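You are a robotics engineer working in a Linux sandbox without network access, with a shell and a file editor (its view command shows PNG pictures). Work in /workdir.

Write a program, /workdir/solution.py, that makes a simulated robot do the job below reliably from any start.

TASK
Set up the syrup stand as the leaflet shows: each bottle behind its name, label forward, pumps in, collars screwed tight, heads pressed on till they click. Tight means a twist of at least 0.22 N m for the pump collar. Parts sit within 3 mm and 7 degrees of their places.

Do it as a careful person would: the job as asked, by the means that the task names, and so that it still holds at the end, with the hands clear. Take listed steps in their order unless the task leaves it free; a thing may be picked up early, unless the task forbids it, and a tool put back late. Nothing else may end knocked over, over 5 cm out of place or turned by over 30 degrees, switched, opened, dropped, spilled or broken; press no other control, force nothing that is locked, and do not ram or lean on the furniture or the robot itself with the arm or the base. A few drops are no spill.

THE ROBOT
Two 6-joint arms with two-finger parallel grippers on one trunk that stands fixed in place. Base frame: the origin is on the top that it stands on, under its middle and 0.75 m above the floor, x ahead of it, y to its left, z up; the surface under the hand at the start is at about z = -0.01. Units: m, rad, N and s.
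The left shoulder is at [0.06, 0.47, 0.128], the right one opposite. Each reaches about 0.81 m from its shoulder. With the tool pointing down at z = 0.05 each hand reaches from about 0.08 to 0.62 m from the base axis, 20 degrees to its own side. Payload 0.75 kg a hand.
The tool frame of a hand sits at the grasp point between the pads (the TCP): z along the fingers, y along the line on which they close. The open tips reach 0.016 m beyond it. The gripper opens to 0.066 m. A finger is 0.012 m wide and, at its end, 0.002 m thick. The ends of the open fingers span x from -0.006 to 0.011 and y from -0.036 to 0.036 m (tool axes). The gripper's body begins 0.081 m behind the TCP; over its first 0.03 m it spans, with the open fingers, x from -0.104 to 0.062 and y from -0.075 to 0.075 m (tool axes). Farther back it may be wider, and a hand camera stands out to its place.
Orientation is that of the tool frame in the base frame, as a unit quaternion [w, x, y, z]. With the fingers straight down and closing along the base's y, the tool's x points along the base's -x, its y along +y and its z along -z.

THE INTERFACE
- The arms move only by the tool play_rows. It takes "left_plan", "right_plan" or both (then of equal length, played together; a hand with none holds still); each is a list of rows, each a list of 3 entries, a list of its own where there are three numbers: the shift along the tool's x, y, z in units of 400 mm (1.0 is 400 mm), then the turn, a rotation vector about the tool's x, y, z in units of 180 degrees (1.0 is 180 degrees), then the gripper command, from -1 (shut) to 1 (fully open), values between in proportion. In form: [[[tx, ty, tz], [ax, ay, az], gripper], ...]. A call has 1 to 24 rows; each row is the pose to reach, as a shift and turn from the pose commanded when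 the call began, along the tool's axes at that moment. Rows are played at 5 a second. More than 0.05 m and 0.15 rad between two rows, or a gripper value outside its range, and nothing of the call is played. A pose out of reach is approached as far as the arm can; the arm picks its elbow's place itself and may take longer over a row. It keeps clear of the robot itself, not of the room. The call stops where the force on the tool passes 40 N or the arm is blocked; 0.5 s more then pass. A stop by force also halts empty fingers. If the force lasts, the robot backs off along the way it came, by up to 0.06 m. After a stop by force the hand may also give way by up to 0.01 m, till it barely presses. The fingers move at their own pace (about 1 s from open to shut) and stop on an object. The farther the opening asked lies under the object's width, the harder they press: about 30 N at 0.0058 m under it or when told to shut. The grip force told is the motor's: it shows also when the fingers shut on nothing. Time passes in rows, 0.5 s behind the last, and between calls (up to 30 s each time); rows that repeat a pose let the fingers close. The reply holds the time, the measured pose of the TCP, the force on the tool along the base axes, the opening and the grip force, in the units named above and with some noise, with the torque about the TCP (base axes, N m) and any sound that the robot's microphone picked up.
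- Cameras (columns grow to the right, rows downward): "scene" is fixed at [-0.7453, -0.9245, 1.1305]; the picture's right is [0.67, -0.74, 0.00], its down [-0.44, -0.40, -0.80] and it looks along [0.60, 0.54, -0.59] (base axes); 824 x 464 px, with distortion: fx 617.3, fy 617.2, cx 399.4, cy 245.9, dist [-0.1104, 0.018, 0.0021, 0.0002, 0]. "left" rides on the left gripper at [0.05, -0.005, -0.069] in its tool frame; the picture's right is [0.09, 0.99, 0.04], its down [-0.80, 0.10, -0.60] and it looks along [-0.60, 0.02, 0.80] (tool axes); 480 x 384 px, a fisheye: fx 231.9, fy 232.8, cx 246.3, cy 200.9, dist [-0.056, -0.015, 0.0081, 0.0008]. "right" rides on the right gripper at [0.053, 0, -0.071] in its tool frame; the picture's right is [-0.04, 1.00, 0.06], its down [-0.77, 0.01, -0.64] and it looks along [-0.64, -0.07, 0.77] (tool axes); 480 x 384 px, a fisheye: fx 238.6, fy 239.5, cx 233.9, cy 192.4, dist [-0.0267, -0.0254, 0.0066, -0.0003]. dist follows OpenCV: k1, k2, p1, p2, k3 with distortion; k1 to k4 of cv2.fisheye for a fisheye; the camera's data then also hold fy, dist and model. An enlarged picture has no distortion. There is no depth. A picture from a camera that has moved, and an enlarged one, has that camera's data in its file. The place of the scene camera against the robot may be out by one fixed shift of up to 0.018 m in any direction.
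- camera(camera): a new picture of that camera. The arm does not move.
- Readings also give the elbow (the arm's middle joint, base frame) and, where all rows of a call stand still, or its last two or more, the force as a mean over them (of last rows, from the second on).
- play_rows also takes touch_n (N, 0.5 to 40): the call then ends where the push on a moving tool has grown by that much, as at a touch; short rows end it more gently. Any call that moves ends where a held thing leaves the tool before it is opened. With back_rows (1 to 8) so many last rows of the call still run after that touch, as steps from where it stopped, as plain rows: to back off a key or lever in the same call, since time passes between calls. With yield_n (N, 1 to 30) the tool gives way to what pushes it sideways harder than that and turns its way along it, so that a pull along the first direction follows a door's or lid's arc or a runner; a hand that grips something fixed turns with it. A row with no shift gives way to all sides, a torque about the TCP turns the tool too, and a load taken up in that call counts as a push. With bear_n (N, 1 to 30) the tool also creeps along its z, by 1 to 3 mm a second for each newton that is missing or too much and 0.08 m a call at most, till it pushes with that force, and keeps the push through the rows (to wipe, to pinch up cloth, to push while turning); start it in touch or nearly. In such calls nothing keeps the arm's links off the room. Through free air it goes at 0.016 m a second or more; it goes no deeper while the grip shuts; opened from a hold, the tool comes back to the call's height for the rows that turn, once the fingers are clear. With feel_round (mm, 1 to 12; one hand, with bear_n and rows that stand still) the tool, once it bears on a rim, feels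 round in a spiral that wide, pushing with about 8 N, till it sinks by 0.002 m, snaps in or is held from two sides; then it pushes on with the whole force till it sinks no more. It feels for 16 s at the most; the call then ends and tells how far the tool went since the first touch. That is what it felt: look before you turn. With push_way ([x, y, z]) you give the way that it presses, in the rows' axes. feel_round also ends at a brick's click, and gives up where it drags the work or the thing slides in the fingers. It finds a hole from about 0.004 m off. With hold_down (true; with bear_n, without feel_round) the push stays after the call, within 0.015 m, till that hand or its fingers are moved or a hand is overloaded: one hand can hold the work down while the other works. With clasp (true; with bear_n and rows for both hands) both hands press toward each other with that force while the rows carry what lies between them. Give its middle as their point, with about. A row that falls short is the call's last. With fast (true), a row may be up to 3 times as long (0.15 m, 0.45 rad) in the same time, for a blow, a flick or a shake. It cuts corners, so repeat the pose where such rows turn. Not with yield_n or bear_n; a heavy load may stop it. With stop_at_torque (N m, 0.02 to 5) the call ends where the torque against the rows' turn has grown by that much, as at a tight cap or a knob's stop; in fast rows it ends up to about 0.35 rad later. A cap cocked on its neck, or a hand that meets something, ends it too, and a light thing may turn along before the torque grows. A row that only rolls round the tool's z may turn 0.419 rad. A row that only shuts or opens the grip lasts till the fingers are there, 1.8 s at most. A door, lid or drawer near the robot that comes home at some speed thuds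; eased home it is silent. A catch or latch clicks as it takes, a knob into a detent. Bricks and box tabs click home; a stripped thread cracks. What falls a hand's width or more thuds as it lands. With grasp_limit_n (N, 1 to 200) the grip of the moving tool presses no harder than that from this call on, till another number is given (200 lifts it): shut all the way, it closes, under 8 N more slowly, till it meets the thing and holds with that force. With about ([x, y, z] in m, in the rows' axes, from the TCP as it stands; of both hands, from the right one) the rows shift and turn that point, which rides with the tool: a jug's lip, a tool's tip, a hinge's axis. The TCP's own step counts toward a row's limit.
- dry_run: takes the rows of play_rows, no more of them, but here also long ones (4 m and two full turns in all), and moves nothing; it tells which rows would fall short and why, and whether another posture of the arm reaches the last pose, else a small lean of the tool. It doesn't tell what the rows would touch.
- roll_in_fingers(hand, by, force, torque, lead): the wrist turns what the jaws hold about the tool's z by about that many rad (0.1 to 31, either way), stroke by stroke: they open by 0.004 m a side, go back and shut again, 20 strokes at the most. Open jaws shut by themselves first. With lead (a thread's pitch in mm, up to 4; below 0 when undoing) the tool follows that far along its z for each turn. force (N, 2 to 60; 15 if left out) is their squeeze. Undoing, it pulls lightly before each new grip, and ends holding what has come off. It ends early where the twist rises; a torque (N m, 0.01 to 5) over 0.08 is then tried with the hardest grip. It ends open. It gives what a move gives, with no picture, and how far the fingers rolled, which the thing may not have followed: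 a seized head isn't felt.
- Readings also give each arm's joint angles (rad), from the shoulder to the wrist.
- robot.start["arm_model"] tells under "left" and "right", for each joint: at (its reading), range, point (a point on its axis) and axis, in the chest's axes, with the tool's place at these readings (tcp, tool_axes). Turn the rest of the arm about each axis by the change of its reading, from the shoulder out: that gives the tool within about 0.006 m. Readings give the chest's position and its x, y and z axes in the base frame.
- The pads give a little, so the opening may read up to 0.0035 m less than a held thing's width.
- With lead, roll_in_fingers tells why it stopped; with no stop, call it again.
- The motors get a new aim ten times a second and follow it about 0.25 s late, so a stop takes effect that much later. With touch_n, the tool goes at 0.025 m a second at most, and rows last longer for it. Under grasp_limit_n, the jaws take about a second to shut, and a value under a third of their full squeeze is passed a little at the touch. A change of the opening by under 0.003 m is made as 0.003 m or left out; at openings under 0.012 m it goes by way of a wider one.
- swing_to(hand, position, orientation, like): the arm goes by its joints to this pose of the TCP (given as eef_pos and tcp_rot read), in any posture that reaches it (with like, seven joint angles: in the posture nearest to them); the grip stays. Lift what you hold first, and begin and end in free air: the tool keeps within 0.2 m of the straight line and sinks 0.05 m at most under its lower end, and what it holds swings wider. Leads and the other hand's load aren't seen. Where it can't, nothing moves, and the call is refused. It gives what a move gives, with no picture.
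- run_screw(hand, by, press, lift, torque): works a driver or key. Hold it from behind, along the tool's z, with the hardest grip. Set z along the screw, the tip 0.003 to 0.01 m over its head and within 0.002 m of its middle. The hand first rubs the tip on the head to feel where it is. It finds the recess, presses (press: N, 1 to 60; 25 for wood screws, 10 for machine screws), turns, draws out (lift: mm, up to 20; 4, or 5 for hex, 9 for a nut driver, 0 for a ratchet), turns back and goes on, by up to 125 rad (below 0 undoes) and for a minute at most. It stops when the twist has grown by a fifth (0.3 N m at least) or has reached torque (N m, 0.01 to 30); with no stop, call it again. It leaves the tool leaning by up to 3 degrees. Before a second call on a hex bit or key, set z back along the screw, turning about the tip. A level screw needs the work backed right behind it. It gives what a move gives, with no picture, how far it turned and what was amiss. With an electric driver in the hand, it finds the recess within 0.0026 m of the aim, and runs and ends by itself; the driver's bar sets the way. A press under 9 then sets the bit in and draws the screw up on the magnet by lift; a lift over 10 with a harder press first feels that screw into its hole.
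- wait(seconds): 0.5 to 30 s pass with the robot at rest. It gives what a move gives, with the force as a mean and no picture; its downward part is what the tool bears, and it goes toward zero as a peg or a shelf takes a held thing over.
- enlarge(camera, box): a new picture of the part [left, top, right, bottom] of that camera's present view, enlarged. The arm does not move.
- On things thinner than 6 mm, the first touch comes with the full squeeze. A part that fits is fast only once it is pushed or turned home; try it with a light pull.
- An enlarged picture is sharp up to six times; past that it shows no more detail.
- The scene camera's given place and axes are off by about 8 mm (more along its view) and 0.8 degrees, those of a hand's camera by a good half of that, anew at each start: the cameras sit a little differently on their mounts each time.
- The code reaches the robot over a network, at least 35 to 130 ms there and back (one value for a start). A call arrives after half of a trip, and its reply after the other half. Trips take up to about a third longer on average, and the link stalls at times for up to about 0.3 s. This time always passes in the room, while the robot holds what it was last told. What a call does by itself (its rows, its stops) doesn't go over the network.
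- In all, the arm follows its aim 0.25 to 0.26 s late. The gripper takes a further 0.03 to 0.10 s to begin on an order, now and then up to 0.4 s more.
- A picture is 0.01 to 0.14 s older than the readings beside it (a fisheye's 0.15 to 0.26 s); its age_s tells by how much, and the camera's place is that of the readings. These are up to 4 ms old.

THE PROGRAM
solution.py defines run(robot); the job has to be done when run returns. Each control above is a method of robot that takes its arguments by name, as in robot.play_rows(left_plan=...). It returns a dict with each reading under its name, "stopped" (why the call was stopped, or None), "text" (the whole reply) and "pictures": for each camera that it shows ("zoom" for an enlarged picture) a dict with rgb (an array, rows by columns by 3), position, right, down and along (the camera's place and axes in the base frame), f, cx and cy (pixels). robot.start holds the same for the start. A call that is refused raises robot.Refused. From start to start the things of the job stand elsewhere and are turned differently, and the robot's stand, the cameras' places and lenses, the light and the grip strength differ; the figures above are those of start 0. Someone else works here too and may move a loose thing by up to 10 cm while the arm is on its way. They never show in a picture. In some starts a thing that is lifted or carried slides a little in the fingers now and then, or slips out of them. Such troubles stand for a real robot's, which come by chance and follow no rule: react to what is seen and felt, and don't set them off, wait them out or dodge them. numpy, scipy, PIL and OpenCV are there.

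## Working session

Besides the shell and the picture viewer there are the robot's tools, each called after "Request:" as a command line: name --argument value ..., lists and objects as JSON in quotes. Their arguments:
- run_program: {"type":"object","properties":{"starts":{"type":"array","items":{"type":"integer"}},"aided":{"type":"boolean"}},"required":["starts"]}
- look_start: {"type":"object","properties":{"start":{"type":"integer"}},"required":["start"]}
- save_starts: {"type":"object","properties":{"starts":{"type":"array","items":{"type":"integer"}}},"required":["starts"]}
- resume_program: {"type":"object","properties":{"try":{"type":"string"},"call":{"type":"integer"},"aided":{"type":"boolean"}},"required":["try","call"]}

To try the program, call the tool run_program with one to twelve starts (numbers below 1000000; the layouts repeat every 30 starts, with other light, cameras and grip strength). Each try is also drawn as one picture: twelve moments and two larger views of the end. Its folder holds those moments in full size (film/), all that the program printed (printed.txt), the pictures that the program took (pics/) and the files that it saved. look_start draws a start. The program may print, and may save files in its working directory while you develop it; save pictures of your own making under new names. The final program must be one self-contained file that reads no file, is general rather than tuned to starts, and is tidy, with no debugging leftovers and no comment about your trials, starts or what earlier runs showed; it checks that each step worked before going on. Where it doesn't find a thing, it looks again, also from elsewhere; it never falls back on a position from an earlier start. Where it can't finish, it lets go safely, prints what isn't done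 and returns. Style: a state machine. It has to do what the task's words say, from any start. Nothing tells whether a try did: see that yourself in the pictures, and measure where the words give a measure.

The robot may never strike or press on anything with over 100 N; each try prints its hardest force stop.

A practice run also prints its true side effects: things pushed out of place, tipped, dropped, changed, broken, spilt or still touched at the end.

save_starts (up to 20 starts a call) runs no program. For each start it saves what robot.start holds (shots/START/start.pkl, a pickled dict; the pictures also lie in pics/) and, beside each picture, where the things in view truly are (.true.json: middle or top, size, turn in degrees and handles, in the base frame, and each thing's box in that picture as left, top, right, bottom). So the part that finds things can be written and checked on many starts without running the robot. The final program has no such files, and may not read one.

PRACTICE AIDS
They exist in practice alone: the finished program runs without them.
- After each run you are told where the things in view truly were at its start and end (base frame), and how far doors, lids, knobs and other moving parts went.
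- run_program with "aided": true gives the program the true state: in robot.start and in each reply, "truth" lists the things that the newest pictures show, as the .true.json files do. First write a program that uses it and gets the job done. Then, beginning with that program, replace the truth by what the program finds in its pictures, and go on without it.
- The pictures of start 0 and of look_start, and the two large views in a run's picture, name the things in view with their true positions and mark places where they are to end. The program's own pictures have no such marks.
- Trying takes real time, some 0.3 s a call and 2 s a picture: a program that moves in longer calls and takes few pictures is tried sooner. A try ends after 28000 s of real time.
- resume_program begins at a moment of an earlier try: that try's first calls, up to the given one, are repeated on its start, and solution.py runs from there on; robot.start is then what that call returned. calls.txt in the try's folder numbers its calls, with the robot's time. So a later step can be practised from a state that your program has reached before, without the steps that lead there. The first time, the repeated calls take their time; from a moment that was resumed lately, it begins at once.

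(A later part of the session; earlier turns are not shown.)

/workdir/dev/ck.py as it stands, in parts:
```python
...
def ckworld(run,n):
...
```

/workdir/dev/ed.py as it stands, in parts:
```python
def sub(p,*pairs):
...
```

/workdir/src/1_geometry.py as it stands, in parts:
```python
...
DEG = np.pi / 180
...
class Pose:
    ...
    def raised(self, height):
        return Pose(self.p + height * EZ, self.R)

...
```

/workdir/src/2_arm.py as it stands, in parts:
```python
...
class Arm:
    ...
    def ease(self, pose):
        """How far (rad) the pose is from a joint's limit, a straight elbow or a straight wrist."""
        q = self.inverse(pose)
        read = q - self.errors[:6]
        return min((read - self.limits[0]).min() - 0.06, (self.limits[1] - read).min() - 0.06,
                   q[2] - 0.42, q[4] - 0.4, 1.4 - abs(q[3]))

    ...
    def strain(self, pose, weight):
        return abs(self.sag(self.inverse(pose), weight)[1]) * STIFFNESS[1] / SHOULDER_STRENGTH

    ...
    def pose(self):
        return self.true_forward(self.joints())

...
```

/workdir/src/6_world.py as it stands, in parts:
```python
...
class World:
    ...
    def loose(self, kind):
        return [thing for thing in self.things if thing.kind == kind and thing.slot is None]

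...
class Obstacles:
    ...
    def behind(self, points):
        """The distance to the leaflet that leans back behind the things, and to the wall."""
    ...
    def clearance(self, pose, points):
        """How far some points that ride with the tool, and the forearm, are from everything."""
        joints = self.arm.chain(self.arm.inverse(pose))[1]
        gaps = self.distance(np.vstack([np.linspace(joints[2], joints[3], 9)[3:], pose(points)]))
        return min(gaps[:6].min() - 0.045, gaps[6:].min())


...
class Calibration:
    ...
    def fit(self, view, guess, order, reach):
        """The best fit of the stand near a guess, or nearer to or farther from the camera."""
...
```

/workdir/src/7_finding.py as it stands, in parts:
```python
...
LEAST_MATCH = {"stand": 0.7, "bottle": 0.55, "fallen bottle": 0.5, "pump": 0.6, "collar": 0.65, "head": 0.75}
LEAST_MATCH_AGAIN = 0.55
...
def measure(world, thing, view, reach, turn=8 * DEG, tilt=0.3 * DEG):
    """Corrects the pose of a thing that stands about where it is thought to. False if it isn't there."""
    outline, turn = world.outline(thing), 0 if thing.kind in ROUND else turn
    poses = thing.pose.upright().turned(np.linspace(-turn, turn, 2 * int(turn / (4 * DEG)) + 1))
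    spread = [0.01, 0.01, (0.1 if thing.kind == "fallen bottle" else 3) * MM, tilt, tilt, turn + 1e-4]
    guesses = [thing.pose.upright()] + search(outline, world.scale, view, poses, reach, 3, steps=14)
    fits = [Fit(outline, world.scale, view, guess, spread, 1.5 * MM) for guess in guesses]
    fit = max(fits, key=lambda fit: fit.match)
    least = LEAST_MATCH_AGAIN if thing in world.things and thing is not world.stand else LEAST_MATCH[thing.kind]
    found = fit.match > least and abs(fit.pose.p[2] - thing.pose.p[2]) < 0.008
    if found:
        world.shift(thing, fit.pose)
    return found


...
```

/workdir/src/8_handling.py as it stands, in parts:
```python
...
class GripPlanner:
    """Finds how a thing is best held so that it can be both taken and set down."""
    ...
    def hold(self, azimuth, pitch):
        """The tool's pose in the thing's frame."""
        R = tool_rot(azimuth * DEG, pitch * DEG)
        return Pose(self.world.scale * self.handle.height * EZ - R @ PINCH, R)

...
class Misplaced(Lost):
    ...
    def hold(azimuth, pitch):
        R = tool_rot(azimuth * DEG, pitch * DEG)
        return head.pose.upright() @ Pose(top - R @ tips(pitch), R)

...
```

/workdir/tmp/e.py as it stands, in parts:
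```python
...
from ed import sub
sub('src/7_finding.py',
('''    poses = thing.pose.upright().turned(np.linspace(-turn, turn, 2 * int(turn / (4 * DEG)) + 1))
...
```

```bash
cd /workdir && ./rng 037_start44 323 345 200; echo; ./rng 037_start39 225 300 200 | tail -40; echo; ./rng 037_start36 180 215 200
```

```text
[323] measure vanilla fallen bottle True .58 93 d [1.8 -3.4 -.1 -1. -.8 -7.1] at [301.8 296.6 -8.1] 88.9 ([.321, .297, .016], -91.0, 90, [-.009, .042])
[323] TAKE 323 vanilla fallen bottle None .49 left [178. 44. 1.] 30
[327] measure vanilla fallen bottle True .78 93 d [.6 .6 -.2 .9 .2 .1] at [302.4 297.2 -8.2] 89.0 ([.321, .297, .016], -91.0, 90, [-.009, .042])
[335] hold vanilla fallen bottle .77 .77 d [-.6 -.1 -1.3 .1 -1.5 -.1] gap .0508 23.7 at [300.4 298.3 9.5] 88.9 1.6 ([.32, .297, .034], -91.0, 90, [.008, .06])
[335] STAND_UP 335 50 630.9
[340] hold vanilla fallen bottle .73 .73 d [. -. -.4 .3 -.1 -.3] gap .0508 23.7 at [96.8 -53.3 67.2] -59.8 90.1 ([.124, -.042, .082], 120.0, 1, [.022, .143])

[227] measure mint bottle False .32 53 d [10.6 -8.9 .1 -.1 . 5.8] at [410.6 223.1 -6.6] 5.8 ([.42, .193, .017], 8.0, 90, [-.007, .042])
[229] measure mint bottle False .33 55 d [8.5 -10.7 4.5 .4 -.3 11.9] at [408.5 221.3 -2.3] 11.9 ([.42, .193, .017], 8.0, 90, [-.007, .042])
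[231] measure mint fallen bottle True .67 106 d [.6 3.9 -. -.5 -.3 -3.9] at [410.6 205.9 -6.8] 8.1 ([.42, .193, .017], 8.0, 90, [-.007, .042])
[231] TAKE 231 cherry bottle None .24 left [-114. 25. 1.] -150
[234] measure cherry bottle True .83 107 d [-1.5 .1 .1 . .5 -.1] at [374.2 113. -7.6] -23.5 ([.382, .115, .051], -24.0, 0, [-.007, .108])
[243] hold cherry bottle .87 .87 d [1. -. .7 -. .1 .] gap .049 28.8 at [376.5 113.3 10.6] -24.0 .5 ([.384, .115, .068], -24.0, 0, [.01, .126])
[243] PLACE 243 37 441.1
[247] hold cherry bottle .63 .91 d [2.5 -.1 5.5 -. -.5 .1] gap .049 28.9 at [97.5 -79.6 17.8] -60.4 .7 ([.107, -.079, .078], -61.0, 1, [.02, .136])
[254] lower 7 left 7.1 [.8 2.6 -7.1 .7 -.5 -.9] [1. -1. 13.] ([.108, -.081, .051], -59.0, 0, [-.007, .108])
[257] TAKE 257 cherry bottle 1 1.02 right [121. 15. .] 86
[262] measure cherry bottle True .82 107 d [.8 -3.8 -2.2 -. -.1 .1] at [100.2 -86.2 -8.8] -59.0 ([.109, -.081, .051], -59.0, 0, [-.007, .108])
[270] hold cherry bottle .81 .81 d [.6 .3 -.7 .4 -. -.1] gap .049 28.7 at [101.4 -86. 9.1] -59.2 .6 ([.109, -.081, .069], -59.0, 0, [.011, .127])
[270] PLACE 270 39 488.2
[274] hold cherry bottle .68 .81 d [1. -.1 4.8 -.1 .1 .] gap .049 29.3 at [373.6 -76.4 34.9] -93.7 .3 ([.382, -.074, .092], -94.0, 1, [.034, .151])
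[275] measure stand True .88 92 d [-.7 -.3 -.3 -.1 -.2 .1] at [366.2 -74.2 23.9] -93.9 ([.375, -.071, .008], -94.0, 0, [-.007, .023])
[281] lower 4 left .8 [.1 .7 -.8 -.2 .3 .4] [-. -. -1.] ([.383, -.073, .075], -94.0, 0, [.017, .133])
[288] lower 7 left 10.1 [-.7 -1.2 -10.1 -.4 .3 .1] [. . 7.] ([.384, -.071, .06], -94.0, 0, [.002, .118])
[291] CHECK 291 40 517.2
[292] measure cherry bottle True .95 93 d [-.5 -. 1. .1 -.3 .5] at [374.9 -74.1 3.7] -93.7 ([.383, -.071, .06], -94.0, 0, [.002, .118])
[292] ACCEPT cherry bottle 1 [-. .9 1.4 .4 -.1 .2] ([.383, -.071, .06], -94.0, 0, [.002, .118])
[292] RECOVER 292 no bottle can be brought to its place 44 517.2
[292] RECOVER 292 no bottle can be brought to its place 47 517.2
[292] RECOVER 292 no bottle can be brought to its place 51 517.2
[292] RECOVER 292 no bottle can be brought to its place 54 517.2
[292] RECOVER 292 no bottle can be brought to its place 58 517.2
[292] RECOVER 292 no bottle can be brought to its place 61 517.2
[292] FINISH 292 65 517.2

[180] measure cherry bottle True .83 100 d [-.6 -. -.1 -. .4 .6] at [95.9 96.8 -9.4] -116.6 ([.097, .096, .049], -116.0, 0, [-.009, .107])
[186] hold cherry bottle .88 .88 d [-.4 -.4 .3 -.1 .2 .1] gap .0493 26.2 at [96.8 97.8 8.1] -116.3 .5 ([.098, .096, .067], -116.0, 1, [.008, .125])
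[186] PLACE 186 31 362.2
[189] hold cherry bottle .89 .89 d [-.1 -.1 .2 -.3 . .1] gap .0493 26.6 at [396.9 -10.7 36.1] -83.0 .1 ([.399, -.01, .094], -83.0, 0, [.036, .152])
[190] measure stand True .93 117 d [-. .1 -.1 .4 -.1 .] at [389.5 -10.9 22.2] -83.0 ([.392, -.011, .006], -83.0, 0, [-.009, .021])
[195] lower 3 left .1 [.7 -.4 -.1 .1 .1 .1] [1. -1. -.] ([.399, -.009, .067], -83.0, 1, [.009, .125])
[200] lower 5 left 16.4 [-.1 1.5 -16.4 .8 .4 .] [1. -1. 12.] ([.4, -.01, .058], -83.0, 0, [.0, .117])
[200] RECOVER 200 the bottle doesn't go down in its pocket 32 383.2
[203] PLACE 203 32 387.3
[206] hold cherry bottle .79 .93 d [2.3 .1 5.9 .1 .4 -.1] gap .0493 25.9 at [396.3 -8.2 29.9] -83.1 .9 ([.399, -.008, .088], -83.0, 1, [.029, .147])
[207] measure stand True .92 113 d [.2 .2 -.2 . .1 .] at [389.7 -10.7 22.1] -83.0 ([.392, -.011, .006], -83.0, 0, [-.009, .021])
[211] lower 2 left .7 [. -.1 -.7 -.1 -.1 .] [1. -1. -1.] ([.401, -.009, .074], -83.0, 1, [.015, .132])
```

```bash
cd /workdir && cat dev/ck.py; ls runs/037_start39 | head -30; cat tmp/t4.py | head -40; cat dev/ed.py
```

```text
from sol import *
def ckworld(run,n):
    C=pickle.load(open(f'/workdir/runs/{run}/check.pkl','rb'));c=C[max(k for k in C if k<=n)]
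    link=Link(types.SimpleNamespace(start=c['start'],Refused=Exception));arms=[Arm(link,h) for h in('left','right')];link.readings=c['read']
    w=World();w.scale,w.order=c['scale'],c['order']
    for kind,P,f,slot,done in c['things']:
        t=Thing(kind,Pose(*P),f);t.slot=slot;t.done=done;w.things.append(t)
    w.stand=w.things[0];w.places=c.get('places') or [np.array(t[1][0]) for k in C if k<=n for t in C[k]['things'] if t[3] is None]
    for a,d in zip(arms,c['arms']):
        a.errors=d['errors'];a.opening=d['opening']
        if d['held'] is not None: a.held,a.in_hand=w.things[d['held']],Pose(*d['in_hand'])
    return w,arms,c
calls.txt
check.pkl
drives.pkl
film
film.png
log.pkl
out.txt
pics
printed.txt
solution.py
import sys,time; sys.path.insert(0,'tmp')
from t3 import *
rng=np.random.default_rng(0)
for n in [0,1,2,3,4,5,6,7,9,10,12,13,14,15,16,17,18,19,20,21]:
    o=[];t0=time.time();m=Mock(n)
    for k in range(4):
        w=mkworld(n);b=w.loose('bottle')[k%3];b.kind='fallen bottle';P=b.pose
        while 1:
            b.pose=Pose(P.p+np.r_[rng.normal(0,.04,2),0],rz(rng.uniform(0,6.28)))
            if Obstacles(w,m.arms[0],[b]).distance(b.pose(w.points(b.kind))).min()>.003: break
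        try:
            x=choose_righting(w,m.arms,b);r=''
            if x.target.tilt<1: b.pose=x.target;r=f'R{x.merit:.1f}';x=choose_righting(w,m.arms,b)
            a=x.arm;a.held,a.in_hand=b,x.hold.inv();a.pose=lambda:(b.pose@x.hold).raised(.02)
            ok=plan_travel(w,a,(x.target@x.hold).raised(.03));a.held=None
            o.append(f"{r}{a.name[0]}{x.hold.tilt/DEG:.0f}:{x.merit:.1f}{'' if ok else ' NOWAY'}")
        except Trouble: o.append('FAIL')
    print(n,*o,round(time.time()-t0),flush=True)
def sub(p,*pairs):
    p='/workdir/'+p;s=open(p).read()
    for a,b in pairs:
        if isinstance(a,tuple):
            i=s.index(a[0]);j=s.index(a[1],i) if a[1] else len(s);s=s[:i]+b+s[j:]
        else:
            assert s.count(a)==1,(p,a,s.count(a));s=s.replace(a,b)
    open(p,'w').write(s)
```

```bash
cd /workdir && cat src/6_world.py
```

```text
# --------------------------------------------------------------------- world

POCKET_DEPTH = 0.0217
TALLEST = 0.165
# The trunk and the feet of the arms, in the base frame.
ROBOT_SOLIDS = [post(0.047, -0.02, 0.06), post(0.03, 0, 1, middle=(-0.012, 0))] + [
    solid for y in (-0.47, 0.47)
    for solid in (post(0.075, -0.02, 0.2, (0.05, 0), (0.01, y)), post(0.008, -0.02, 0.08, (0.16, 0.1), (0, y)))]


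class Thing:
    def __init__(self, kind, pose, flavour=None):
        self.kind, self.pose, self.flavour = kind, pose, flavour
        self.weight = BOTTLE_WEIGHT if flavour else 0.0
        self.home, self.slot, self.done = pose, None, False

    def __str__(self):
        return f"{self.flavour} {self.kind}" if self.flavour else self.kind


class World:
    """What is known of the things on the table. A thing's slot is the pocket where it has been fitted."""

    def __init__(self):
        self.scale = 1.0
        self.stand, self.order = None, None
        self.things, self.failed_moves = [], []
        self.places = []  # where things have stood: the leaflet and the clutter begin beyond these

    @property
    def table(self):
        return self.stand.pose.p[2] - self.scale * STAND_HEIGHT if self.stand else 0.0

    @property
    def lying(self):
        return Pose(self.scale * LYING.p, LYING.R)

    @property
    def surveyed(self):
        """Whether all that stands tall is known."""
        return not self.missing("bottle") and not self.missing("holder")

    def missing(self, kind, flavour=None):
        known = [thing for thing in self.things if kind in thing.kind and flavour in (None, thing.flavour)]
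        return (1 if flavour or kind == "holder" else 3) - len(known)

    def shift(self, thing, pose):
        """Gives a thing a new pose; the stand takes along what is fitted in it."""
        for other in self.things if thing is self.stand else []:
            if other.slot is not None:
                other.pose = pose @ thing.pose.inv() @ other.pose
        thing.pose = pose

    def loose(self, kind):
        return [thing for thing in self.things if thing.kind == kind and thing.slot is None]

    def fitted(self, kind, slot):
        return next((thing for thing in self.things if thing.kind == kind and thing.slot == slot), None)

    def pocket(self, slot):
        return self.stand.pose @ Pose(self.scale * np.array([(slot - 1) * PITCH, POCKET_Y, -POCKET_DEPTH]))

    def seat(self, kind, slot):
        """Where a part is to end, by the part that it goes on."""
        if kind == "bottle":
            return self.pocket(slot)
        below, height = {"pump": ("bottle", BOTTLE_HEIGHT - PUMP_SEAT), "collar": ("pump", COLLAR_SEAT),
                         "head": ("pump", PUMP_HEIGHT - HEAD_SOCKET)}[kind]
        return Pose(self.fitted(below, slot).pose(self.scale * height * EZ), rz(self.stand.pose.yaw))

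    def over_stand(self, points, rim=0.0):
        return (abs(self.stand.pose.inv()(points)[..., :2]) < np.divide(STAND_TOP, 2) + rim).all(-1)

    def outline(self, thing):
        if thing.kind == "stand":
            return stand_outline(self.order)
        if thing.kind == "bottle" and thing in self.things:
            sunk = self.over_stand(thing.pose.p) * (self.stand.pose.p[2] - thing.pose.p[2])
            return labelled_bottle_outline(thing.flavour, sunk / self.scale)
        if thing.kind == "bottle":
            return bottle_outline(thing.flavour)
        if thing.kind == "fallen bottle":
            return fallen_bottle_outline(thing.flavour)
        if thing.kind == "pump":
            collared = thing.slot is not None and self.fitted("collar", thing.slot)
            lowest = COLLAR_SEAT + COLLAR_HEIGHT + THREAD_LENGTH if collared else PUMP_SEAT
            return functools.partial(pump_outline, lowest=lowest)
        if thing.kind == "collar":
            return collar_outline if thing.slot is None else fitted_collar_outline
        return head_outline

    def chart(self, views):
        """A chart on which things are sought first before the leaflet, and never on the robot or the stand."""
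        chart = Chart(views)
        ahead, aside = np.moveaxis(chart.xy, -1, 0)
        points = np.dstack([ahead, aside, 0 * ahead])
        x, y, _ = np.moveaxis(self.stand.pose.inv()(points), -1, 0)
        chart.likely[(y > 0.05 + 0.25 * abs(x)) | (ahead < 0)] = 0.4
        chart.likely[self.over_stand(points, 0.01)] = 0
        chart.likely[(ahead < 0.17) & (abs(aside) > 0.36) | (np.hypot(ahead, aside) < 0.06)] = 0
        return chart

    def bodies(self, kind, rim=0.0):
        """The corners of each solid of a kind of thing, in its own frame."""
        round_about = ring(1, 0, ANY_STEP, 24)[1::2, :3]
        return [np.vstack([solid[:3] + (solid[6] + rim) * round_about + solid[3:6] * np.sign(round_about + end * EZ)
                           for end in (-1, 1)]) for solid in self.scale * np.array(SOLIDS[kind])]

    def points(self, kind):
        return np.vstack(self.bodies(kind))


class Obstacles:
    """What an arm and its load have to keep clear of."""

    def __init__(self, world, arm, without=()):
        self.world, self.arm = world, arm
        things = [thing for thing in world.things if thing is not arm.held and thing not in without]
        solids = [(Pose(), solid) for solid in ROBOT_SOLIDS]
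        solids += [(thing.pose, world.scale * solid) for thing in things for solid in SOLIDS[thing.kind]]
        if world.surveyed:
            sides = [place[1] for place in world.places]
            edges = max(sides + [0.36]) + 0.07, min(sides + [-0.48]) - 0.09
            solids += [(Pose(), post(0, 0, TALLEST, (0.4, 0.3), (0.58, y + 0.3 * np.sign(y)))) for y in edges]
        else:
            solids.append((Pose(), post(0, 0, TALLEST, (2, 2))))
        self.middles = np.array([pose(solid[:3]) for pose, solid in solids])
        self.axes = np.array([pose.R for pose, _ in solids])
        self.sizes = np.array([solid[3:] for _, solid in solids])

    def behind(self, points):
        """The distance to the leaflet that leans back behind the things, and to the wall."""
        if not self.world.stand:
            return 0.48 - 0.2 * np.maximum(-points[:, 1], 0) - points[:, 0]
        from_stand = self.world.stand.pose.inv()
        x, y, _ = from_stand(points).T
        height = points[:, 2] - self.world.table
        known = from_stand([self.world.stand.pose.p] + self.world.places) + 0.025 * EY
        known = np.vstack([known, (-0.12, 0.055, 0), (0.12, 0.055, 0)])
        foot = (known[:, 1] - 0.12 * abs(x[:, None] - known[:, 0])).max(1)
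        leaflet = np.max([0.9 * (foot + 0.5 * height - y), height - 0.27, abs(x) - 0.38], axis=0)
        return np.minimum(leaflet, foot + 0.2 - y)

    def distance(self, points):
        extents = norm(self.sizes[:, :3], axis=1) + self.sizes[:, 3]
        near = norm(self.middles - np.clip(self.middles, points.min(0), points.max(0)), axis=1) < extents + 0.08
        over = abs((points - self.middles[near, None]) @ self.axes[near]) - self.sizes[near, None, :3]
        x, y, above = np.moveaxis(over, -1, 0)
        beside = np.hypot(np.maximum(x, 0), np.maximum(y, 0)) + np.minimum(np.maximum(x, y), 0) - self.sizes[near, 3:]
        gaps = np.hypot(np.maximum(beside, 0), np.maximum(above, 0)) + np.minimum(np.maximum(beside, above), 0)
        return np.minimum(gaps.min(0, initial=0.08), self.behind(points))

    def clearance(self, pose, points):
        """How far some points that ride with the tool, and the forearm, are from everything."""
        joints = self.arm.chain(self.arm.inverse(pose))[1]
        gaps = self.distance(np.vstack([np.linspace(joints[2], joints[3], 9)[3:], pose(points)]))
        return min(gaps[:6].min() - 0.045, gaps[6:].min())


def carried_points(world, arm):
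    """Points over the hand and its load, in the tool frame."""
    hand = hand_points(max(arm.gap(), arm.opening))
    return np.vstack([hand, arm.in_hand(world.points(arm.held.kind))]) if arm.held else hand


def plan_travel(world, arm, goal):
    """The lowest way to a pose that is clear of everything, or None."""
    start, obstacles, points = arm.pose(), Obstacles(world, arm), carried_points(world, arm)
    least_ease = min(0, arm.ease(start), arm.ease(goal)) - 0.03
    detours = [np.zeros(3)] + [length * level(angle) for length in (0.03, 0.06) for angle in np.arange(8) * np.pi / 4]
    for detour, margin, lift in itertools.product(detours, (0.022, 0.008), np.arange(0, 0.36, 0.025)):
        height = min(start.p[2], goal.p[2]) + lift
        up, over = (arm.drawn_in(pose.moved(detour).raised(max(0, height - pose.p[2]))) for pose in (start, goal))
        if min(obstacles.clearance(pose, points) for pose in (up, over)) < margin:
            continue
        legs = [(line(start, up, 0.018), min(obstacles.clearance(start, points) - 2 * MM, 3 * MM), start, up),
                ((arm.sweep if arm.held else arm.swing)(up, over), margin, None, None),
                (line(over, goal, 0.018), min(obstacles.clearance(goal, points) - 2 * MM, 3 * MM), over, goal)]
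        legs = [(poses, least) for poses, least, a, b in legs if a is None or norm(a.p - b.p) > MM]
        if all(arm.ease(pose) > least_ease and obstacles.clearance(pose, points) > least
               for poses, least in legs for pose in poses):
            return [pose for poses, _ in legs for pose in poses]
    return None


def travel(world, arm, goal):
    poses = plan_travel(world, arm, goal)
    if poses is None:
        raise Trouble(f"the {arm.name} arm finds no clear way")
    arm.glide(poses + [goal])


def approach(world, arm, goal):
    """Travels to where fine work begins."""
    travel(world, arm, goal)
    arm.anchor()


def park(world, arm):
    goal = Pose([0.25, 0.43 * arm.side, 0.26], tool_rot(-0.2 * arm.side))
    if not world.stand:
        arm.glide(arm.swing(arm.pose(), goal))
    elif norm(arm.pose().p - goal.p) > 0.04:
        travel(world, arm, goal)


def make_room(world, arms, arm):
    for other in arms:
        if other is not arm:
            park(world, other)


def viewpoint(world, arm, point, distance, azimuth, slant):
    """A safe pose from which the camera sees a point past the fingers, or None."""
    R = tool_rot(azimuth, slant - 14 * DEG)
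    pose = Pose(point - distance * tool_rot(azimuth, slant)[:, 2] - R @ arm.told_mount.p, R)
    safe = arm.ease(pose) > 0.03 and Obstacles(world, arm).clearance(pose, hand_points(FULL_GAP)) > 0.03
    return pose if safe else None


def overlook(world, arm, x, y):
    """A picture of a part of the table, from as straight above as the arm gets; None if it can't."""
    point = np.array([x, y, world.table])
    for slant, turn in itertools.product(np.array([8, 16, 0, 24, 32, -10, 40]) * DEG, (0, 0.5, -0.5)):
        pose = viewpoint(world, arm, point, 0.34 / np.cos(slant), heading(point - arm.shoulder) + turn, slant)
        if pose and plan_travel(world, arm, pose):
            travel(world, arm, pose)
            return look(arm)
    return None


def close_view(world, arm, thing, reach):
    """An enlarged view of a thing, without what stands before it."""
    points = world.points(thing.kind)
    if thing.kind == "pump" and thing is not arm.held:
        points[:, 2] = np.maximum(points[:, 2], world.scale * (COLLAR_SEAT if thing.slot is not None else PUMP_SEAT))
    if arm.held:
        arm.held.pose = arm.pose() @ arm.in_hand
    outward = unit(points * [1, 1, 0]) - (points[:, 2:] < MM) * (thing is arm.held) * EZ
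    view = zoom(arm, thing.pose(points + reach * outward))
    distance = np.inf if thing.kind == "stand" else norm(thing.pose(points.mean(0)) - view.camera.p)
    for other in world.things:
        if other is thing or other.kind in ("stand", "holder") or other.slot is not None and other.slot == thing.slot:
            continue
        for body in map(other.pose, world.bodies(other.kind, MM)):
            if norm(body.mean(0) - view.camera.p) < distance:
                view.hide(body)
    return view


# --------------------------------------------------------------- calibration

STAND_SEARCH = [(0.34, -0.05), (0.42, 0.0), (0.26, -0.1), (0.42, -0.15), (0.26, 0.05), (0.4, 0.12)]


class Calibration:
    """Finds the errors of both arms, and the stand's pose and scale, from pictures of the stand."""

    def __init__(self, world, arms):
        self.world, self.arms, self.shots = world, arms, []

    def run(self):
        world = self.world
        for arm in self.arms:
            self.find_stand(arm)
            for number, pose in enumerate(self.poses(arm, 12)):
                if plan_travel(world, arm, pose):
                    travel(world, arm, pose)
                    view = zoom(arm, world.stand.pose(corners(0, (0.25, 0.11, 0))), 6 if number > 3 else 25)
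                    if self.take(view, self.fit(view, world.stand.pose, world.order, 0.03)) and number < 5:
                        self.solve()
            park(world, arm)
        misfits = self.solve()
        for arm in self.arms:
            if sum(misfit < 9 for shot, misfit in zip(self.shots, misfits) if shot[0] is arm) < 8:
                raise Trouble(f"the {arm.name} hand's pictures of the stand don't agree")

    def find_stand(self, arm):
        world = self.world
        for x, y in ([world.stand.pose.p[:2]] if world.stand else []) + STAND_SEARCH:
            view = overlook(world, arm, x, y)
            for guess, order in spot_stand(view) if view else []:
                fit = self.fit(view, guess, order, 0.012)
                if self.take(view, fit):
                    if not world.stand:
                        world.stand, world.order = Thing("stand", fit.pose.upright()), order
                        world.things.append(world.stand)
                    self.solve()
                    return
        raise Trouble("the stand was not found")

    def poses(self, arm, count):
        """Views of the stand with the joints as different as can be."""
        chance, obstacles = np.random.default_rng(0), Obstacles(self.world, arm)
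        stand = self.world.stand.pose.p
        out, poses = heading(stand - arm.shoulder), []
        for _ in range(2500):
            lean = np.cross(level(out + chance.uniform(-0.6, 1.1) * arm.side), EZ) * chance.uniform(0, 0.9)
            R = rotm(lean) @ tool_rot(out + chance.uniform(-2.6, 2.6))
            pose = Pose(stand - R @ [chance.uniform(-0.06, -0.02), 0, chance.uniform(0.17, 0.33)], R)
            if pose.p[2] > 0.2 and arm.ease(pose) > 0.08 and obstacles.clearance(pose, hand_points(FULL_GAP)) > 0.03:
                poses.append(pose)
        joints = np.array([arm.inverse(pose) for pose in poses])
        joints, chosen = joints / joints.std(0), [0]
        while len(chosen) < count:
            chosen.append(norm(joints[:, None] - joints[chosen], axis=2).min(1).argmax())
        chosen.sort(key=lambda i: (joints[i, 5] < 0, abs(joints[i, 5])))
        return [poses[i] for i in chosen]

    def fit(self, view, guess, order, reach):
        """The best fit of the stand near a guess, or nearer to or farther from the camera."""
        outline, scale, spread, fits = stand_outline(order), self.world.scale, np.repeat([0.03, 0.1], 3), []
        for nearer in (0, 0.04, -0.04, 0.08):
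            poses = guess.moved(nearer * (view.camera.p - guess.p)).turned(np.array([-4, 0, 4]) * DEG)
            rough = Fit(outline, scale, view, *search(outline, scale, view, poses, reach), spread, 8 * MM)
            fits.append(Fit(outline, scale, view, rough.pose, spread))
            if fits[-1].match > 0.93:
                break
        return max(fits, key=lambda fit: fit.match)

    def take(self, view, fit):
        if fit.match < 0.8 or fit.support < 180:
            return False
        seen = view.camera.inv() @ fit.pose
        spread = np.linalg.inv(fit.information) / 2 + np.diag(np.repeat([0.2 * MM, 0.05 * DEG], 3) ** 2)
        weight = np.linalg.cholesky(np.linalg.inv(spread)).T
        self.shots.append((view.arm, view.joints, Pose(seen.p / self.world.scale, seen.R), weight))
        return True

    def misfits(self, x):
        stand, errors = Pose(x[:3], rz(x[3])), dict(zip(self.arms, np.split(x[5:], 2)))
        return np.array([
            weight @ (arm.true_forward(q, errors[arm]) @ arm.mount(errors[arm]) @ Pose(seen.p * x[4], seen.R)).to(stand)
            for arm, q, seen, weight in self.shots])

    def solve(self):
        """Updates the stand, the scale and the arms' errors. Gives how badly each picture fits."""
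        world = self.world
        x = np.r_[world.stand.pose.p, world.stand.pose.yaw, world.scale, self.arms[0].errors, self.arms[1].errors]
        usual = np.r_[x[:2], STAND_HEIGHT - 5 * MM, x[3], 1, np.zeros(len(x) - 5)]
        prior = np.r_[1, 1, 5 * MM, 1, 0.03, ARM_ERROR_SPREAD, ARM_ERROR_SPREAD] ** -2
        for tolerance in (100, 12, 6):
            misfits = self.misfits(x)
            J = np.stack([(self.misfits(x + 1e-6 * step) - misfits).ravel() / 1e-6 for step in np.eye(len(x))], 1)
            weight = np.repeat(1 / (1 + (norm(misfits, axis=1) / tolerance) ** 2), 6)
            x = x + np.linalg.solve(J.T @ (J * weight[:, None]) + np.diag(prior),
                                    prior * (usual - x) - J.T @ (weight * misfits.ravel()))
        world.stand.pose, world.scale = Pose(x[:3], rz(x[3])), x[4]
        self.arms[0].errors, self.arms[1].errors = np.split(x[5:], 2)
        return norm(self.misfits(x), axis=1)
```

```bash
cd /workdir && python3 - <<'E'
import sys; sys.path.insert(0,'dev')
from ed import sub
sub('src/7_finding.py',
 ('''    least = LEAST_MATCH_AGAIN if thing in world.things and thing is not world.stand else LEAST_MATCH[thing.kind]
    found = fit.match > least and abs(fit.pose.p[2] - thing.pose.p[2]) < 0.008
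''','''    again = thing in world.things and thing is not world.stand and fit.match > LEAST_MATCH_AGAIN
    found = (again or fit.match > LEAST_MATCH[thing.kind]) and abs(fit.pose.p[2] - thing.pose.p[2]) < 0.008
'''))
E
./mk dev/hooks.py && cat dev/sol.py && cat > tmp/r9.py <<'E'
import sys; sys.path.insert(0,'dev')
from ck import *
w,arms,c=ckworld('037_start39',292)
for t in w.things: print(t,t.slot,np.round(t.pose.p,3),round(t.pose.yaw/DEG))
b=w.loose('fallen bottle')[0]
pl=GripPlanner(w,arms,b)
for arm in arms:
  for az in (90,270):
    for pitch in pl.handle.pitches:
        tool=b.pose@pl.hold(az,pitch);ob=pl.at_source[arm]
        print(arm.name,az,pitch,'ease %.2f %.2f'%(arm.ease(tool),arm.ease(tool.raised(.08))),'low %.3f'%(tool(pl.hand)[:,2].min()-w.table),'room %.3f'%min(ob.clearance(tool.raised(h),pl.bulk) for h in (0,.04,.08)),'behind %.3f'%ob.behind(tool(pl.bulk)).min(),'strain %.2f'%arm.strain(tool,b.weight))
E
python3 tmp/r9.py
```

```text
2354 solution.py
import sys,glob,pickle,json,types
sys.path[:0]=['/workdir/dev','/workdir/tmp']
from off import loadrun,loadpic,bright,save,grid,mont
for _f in sorted(glob.glob('/workdir/src/[0-9]*.py')): exec(compile(open(_f).read(),_f,'exec'))
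np.set_printoptions(suppress=True,linewidth=220,precision=2)
U6=np.repeat([1e3,1/DEG],3)
def fake(L):
    st=dict(L[0][2]);link=Link(types.SimpleNamespace(start=st,Refused=Exception))
    return link,{h:Arm(link,h) for h in('left','right')}
def lastlog(run): return pickle.load(open(run+'/log.pkl','rb'))
def mkview(link,A,p):
    link.readings=p['read']; return View(A[p['cam']],p)
def rectv(v,O,ex,ey,w,h,res,g=.01):
    a=np.arange(-w/2,w/2+1e-9,res);b=np.arange(h/2,-h/2-1e-9,-res)
    X=np.array(O)+a[None,:,None]*ex+b[:,None,None]*ey
    uv=v.pixels(X).astype(np.float32)
    im=bright(cv2.remap(v.rgb,uv[...,0],uv[...,1],cv2.INTER_CUBIC))
    return grid(im,w,h,res,g) if g else im
def sidev(v,O,w,h,res,g=.01):
    d=np.array(O)-v.camera.p; ex=unit(np.cross(d,EZ)); return rectv(v,O,ex,EZ,w,h,res,g)
def calibrated(run):
    L,P=loadrun(run);link,A=fake(L);c=pickle.load(open(run+'/calib.pkl','rb'))
    for h in A: A[h].errors=c['errors'][h]
    for p in P: p['view']=mkview(link,A,p);p['gap']=p['read'][p['cam']+'_finger_gap']
    notes={}
    for l in open(run+'/out.txt'):
        if l.startswith('['): notes.setdefault(int(l[1:l.index(']')]),l[l.index(']')+2:].strip())
    for p in P: p['note']=notes.get(p['n'],'')
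    return L,P,link,A,c
def draw(v,E,z=1,col=(255,0,0),im=None):
    if im is None: im=cv2.resize(bright(v.rgb),None,fx=z,fy=z,interpolation=cv2.INTER_CUBIC)
    for u in v.pixels(E[:,:3]): cv2.circle(im,tuple((((u+.5)*z-.5)*8).round().astype(int).tolist()),8,col,-1,cv2.LINE_AA,3)
    return im
def runviews(run,base=None):
    """zoom views of a (possibly resumed) run, with the notes printed after them"""
    from PIL import Image
    L=lastlog(run);C=pickle.load(open((base or run)+'/check.pkl','rb'));c=C[max(C)]
    link=Link(types.SimpleNamespace(start=c['start'],Refused=Exception));A={h:Arm(link,h) for h in('left','right')}
    for a,d in zip(A.values(),c['arms']): a.errors=d['errors']
    N=[n for n,l in enumerate(L) if l[0]=='enlarge'];F=sorted(glob.glob(run+'/pics/*zoom.png'),key=lambda f:int(f.split('/')[-1].split('_')[0]))[-len(N):]
    notes={}
    for l in open(run+'/out.txt'):
        if l.startswith('[') and ('] measure' in l or '] hold' in l): notes.setdefault(int(l[1:l.index(']')]),l[l.index(']')+2:].strip())
    V={}
    for n,f in zip(N,F):
        link.readings=next(l[2] for l in L[n::-1] if 'time_s' in l[2])
        v=View(A[L[n][1]['camera']],dict(L[n][2]['pictures']['zoom'],rgb=np.array(Image.open(f).convert('RGB'))));v.note=notes.get(n,'');v.truth=L[n][2].get('truth');v.file=f;V[n]=v
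    return V,c
stand None [ 0.37 -0.07  0.02] -94
cherry bottle 1 [ 0.38 -0.07  0.  ] -94
collar None [ 0.28 -0.01 -0.01] 0
collar None [ 0.29  0.06 -0.01] 0
collar None [ 0.29  0.14 -0.01] 0
head None [ 0.22 -0.16 -0.01] -116
head None [ 0.22 -0.03 -0.01] -93
head None [ 0.33 -0.27 -0.01] -90
holder None [ 0.31 -0.39 -0.01] -34
pump None [ 0.27 -0.36  0.01] -34
pump None [ 0.31 -0.39  0.01] -34
pump None [ 0.36 -0.42  0.01] -34
vanilla bottle 0 [0.38 0.   0.  ] -94
mint fallen bottle None [ 0.41  0.21 -0.01] 8
left 90 45 ease 0.29 0.12 low 0.020 room -0.029 behind -0.029 strain 0.86
left 90 -38 ease 0.28 0.44 low 0.020 room -0.005 behind -0.005 strain 0.64
left 90 38 ease 0.38 0.24 low 0.020 room -0.024 behind -0.024 strain 0.84
left 90 -30 ease 0.28 0.47 low 0.020 room -0.002 behind -0.002 strain 0.65
left 90 52 ease 0.17 0.00 low 0.020 room -0.035 behind -0.035 strain 0.88
left 90 -45 ease 0.14 0.38 low 0.020 room -0.008 behind -0.008 strain 0.63
left 90 15 ease 0.51 0.55 low 0.021 room -0.008 behind -0.008 strain 0.77
left 90 0 ease 0.64 0.65 low 0.022 room -0.001 behind -0.001 strain 0.73
left 270 45 ease 0.16 0.39 low 0.020 room -0.007 behind -0.007 strain 0.64
left 270 -38 ease 0.35 0.23 low 0.020 room -0.027 behind -0.027 strain 0.85
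left 270 38 ease 0.28 0.44 low 0.020 room -0.004 behind -0.004 strain 0.64
left 270 -30 ease 0.45 0.37 low 0.020 room -0.021 behind -0.021 strain 0.83
left 270 52 ease -0.03 0.19 low 0.020 room -0.009 behind -0.009 strain 0.63
left 270 -45 ease 0.27 0.11 low 0.020 room -0.033 behind -0.033 strain 0.87
left 270 15 ease 0.42 0.65 low 0.021 room 0.000 behind 0.000 strain 0.69
left 270 0 ease 0.65 0.84 low 0.022 room -0.002 behind -0.002 strain 0.73
right 90 45 ease -0.42 -0.42 low 0.020 room -0.029 behind -0.029 strain 1.12
right 90 -38 ease -0.42 -0.42 low 0.020 room -0.005 behind -0.005 strain 0.97
right 90 38 ease -0.42 -0.42 low 0.020 room -0.024 behind -0.024 strain 1.11
right 90 -30 ease -0.42 -0.42 low 0.020 room -0.002 behind -0.002 strain 0.98
right 90 52 ease -0.42 -0.42 low 0.020 room -0.035 behind -0.035 strain 1.13
right 90 -45 ease -0.42 -0.42 low 0.020 room -0.008 behind -0.008 strain 0.96
right 90 15 ease -0.42 -0.42 low 0.021 room -0.008 behind -0.008 strain 1.07
right 90 0 ease -0.42 -0.42 low 0.022 room -0.001 behind -0.001 strain 1.04
right 270 45 ease -0.42 -0.42 low 0.020 room -0.007 behind -0.007 strain 0.96
right 270 -38 ease -0.42 -0.42 low 0.020 room -0.027 behind -0.027 strain 1.11
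right 270 38 ease -0.42 -0.42 low 0.020 room -0.004 behind -0.004 strain 0.97
right 270 -30 ease -0.42 -0.42 low 0.020 room -0.021 behind -0.021 strain 1.09
right 270 52 ease -0.42 -0.42 low 0.020 room -0.009 behind -0.009 strain 0.95
right 270 -45 ease -0.42 -0.42 low 0.020 room -0.033 behind -0.033 strain 1.12
right 270 15 ease -0.42 -0.42 low 0.021 room 0.000 behind 0.000 strain 1.01
right 270 0 ease -0.42 -0.42 low 0.022 room -0.002 behind -0.002 strain 1.04
```

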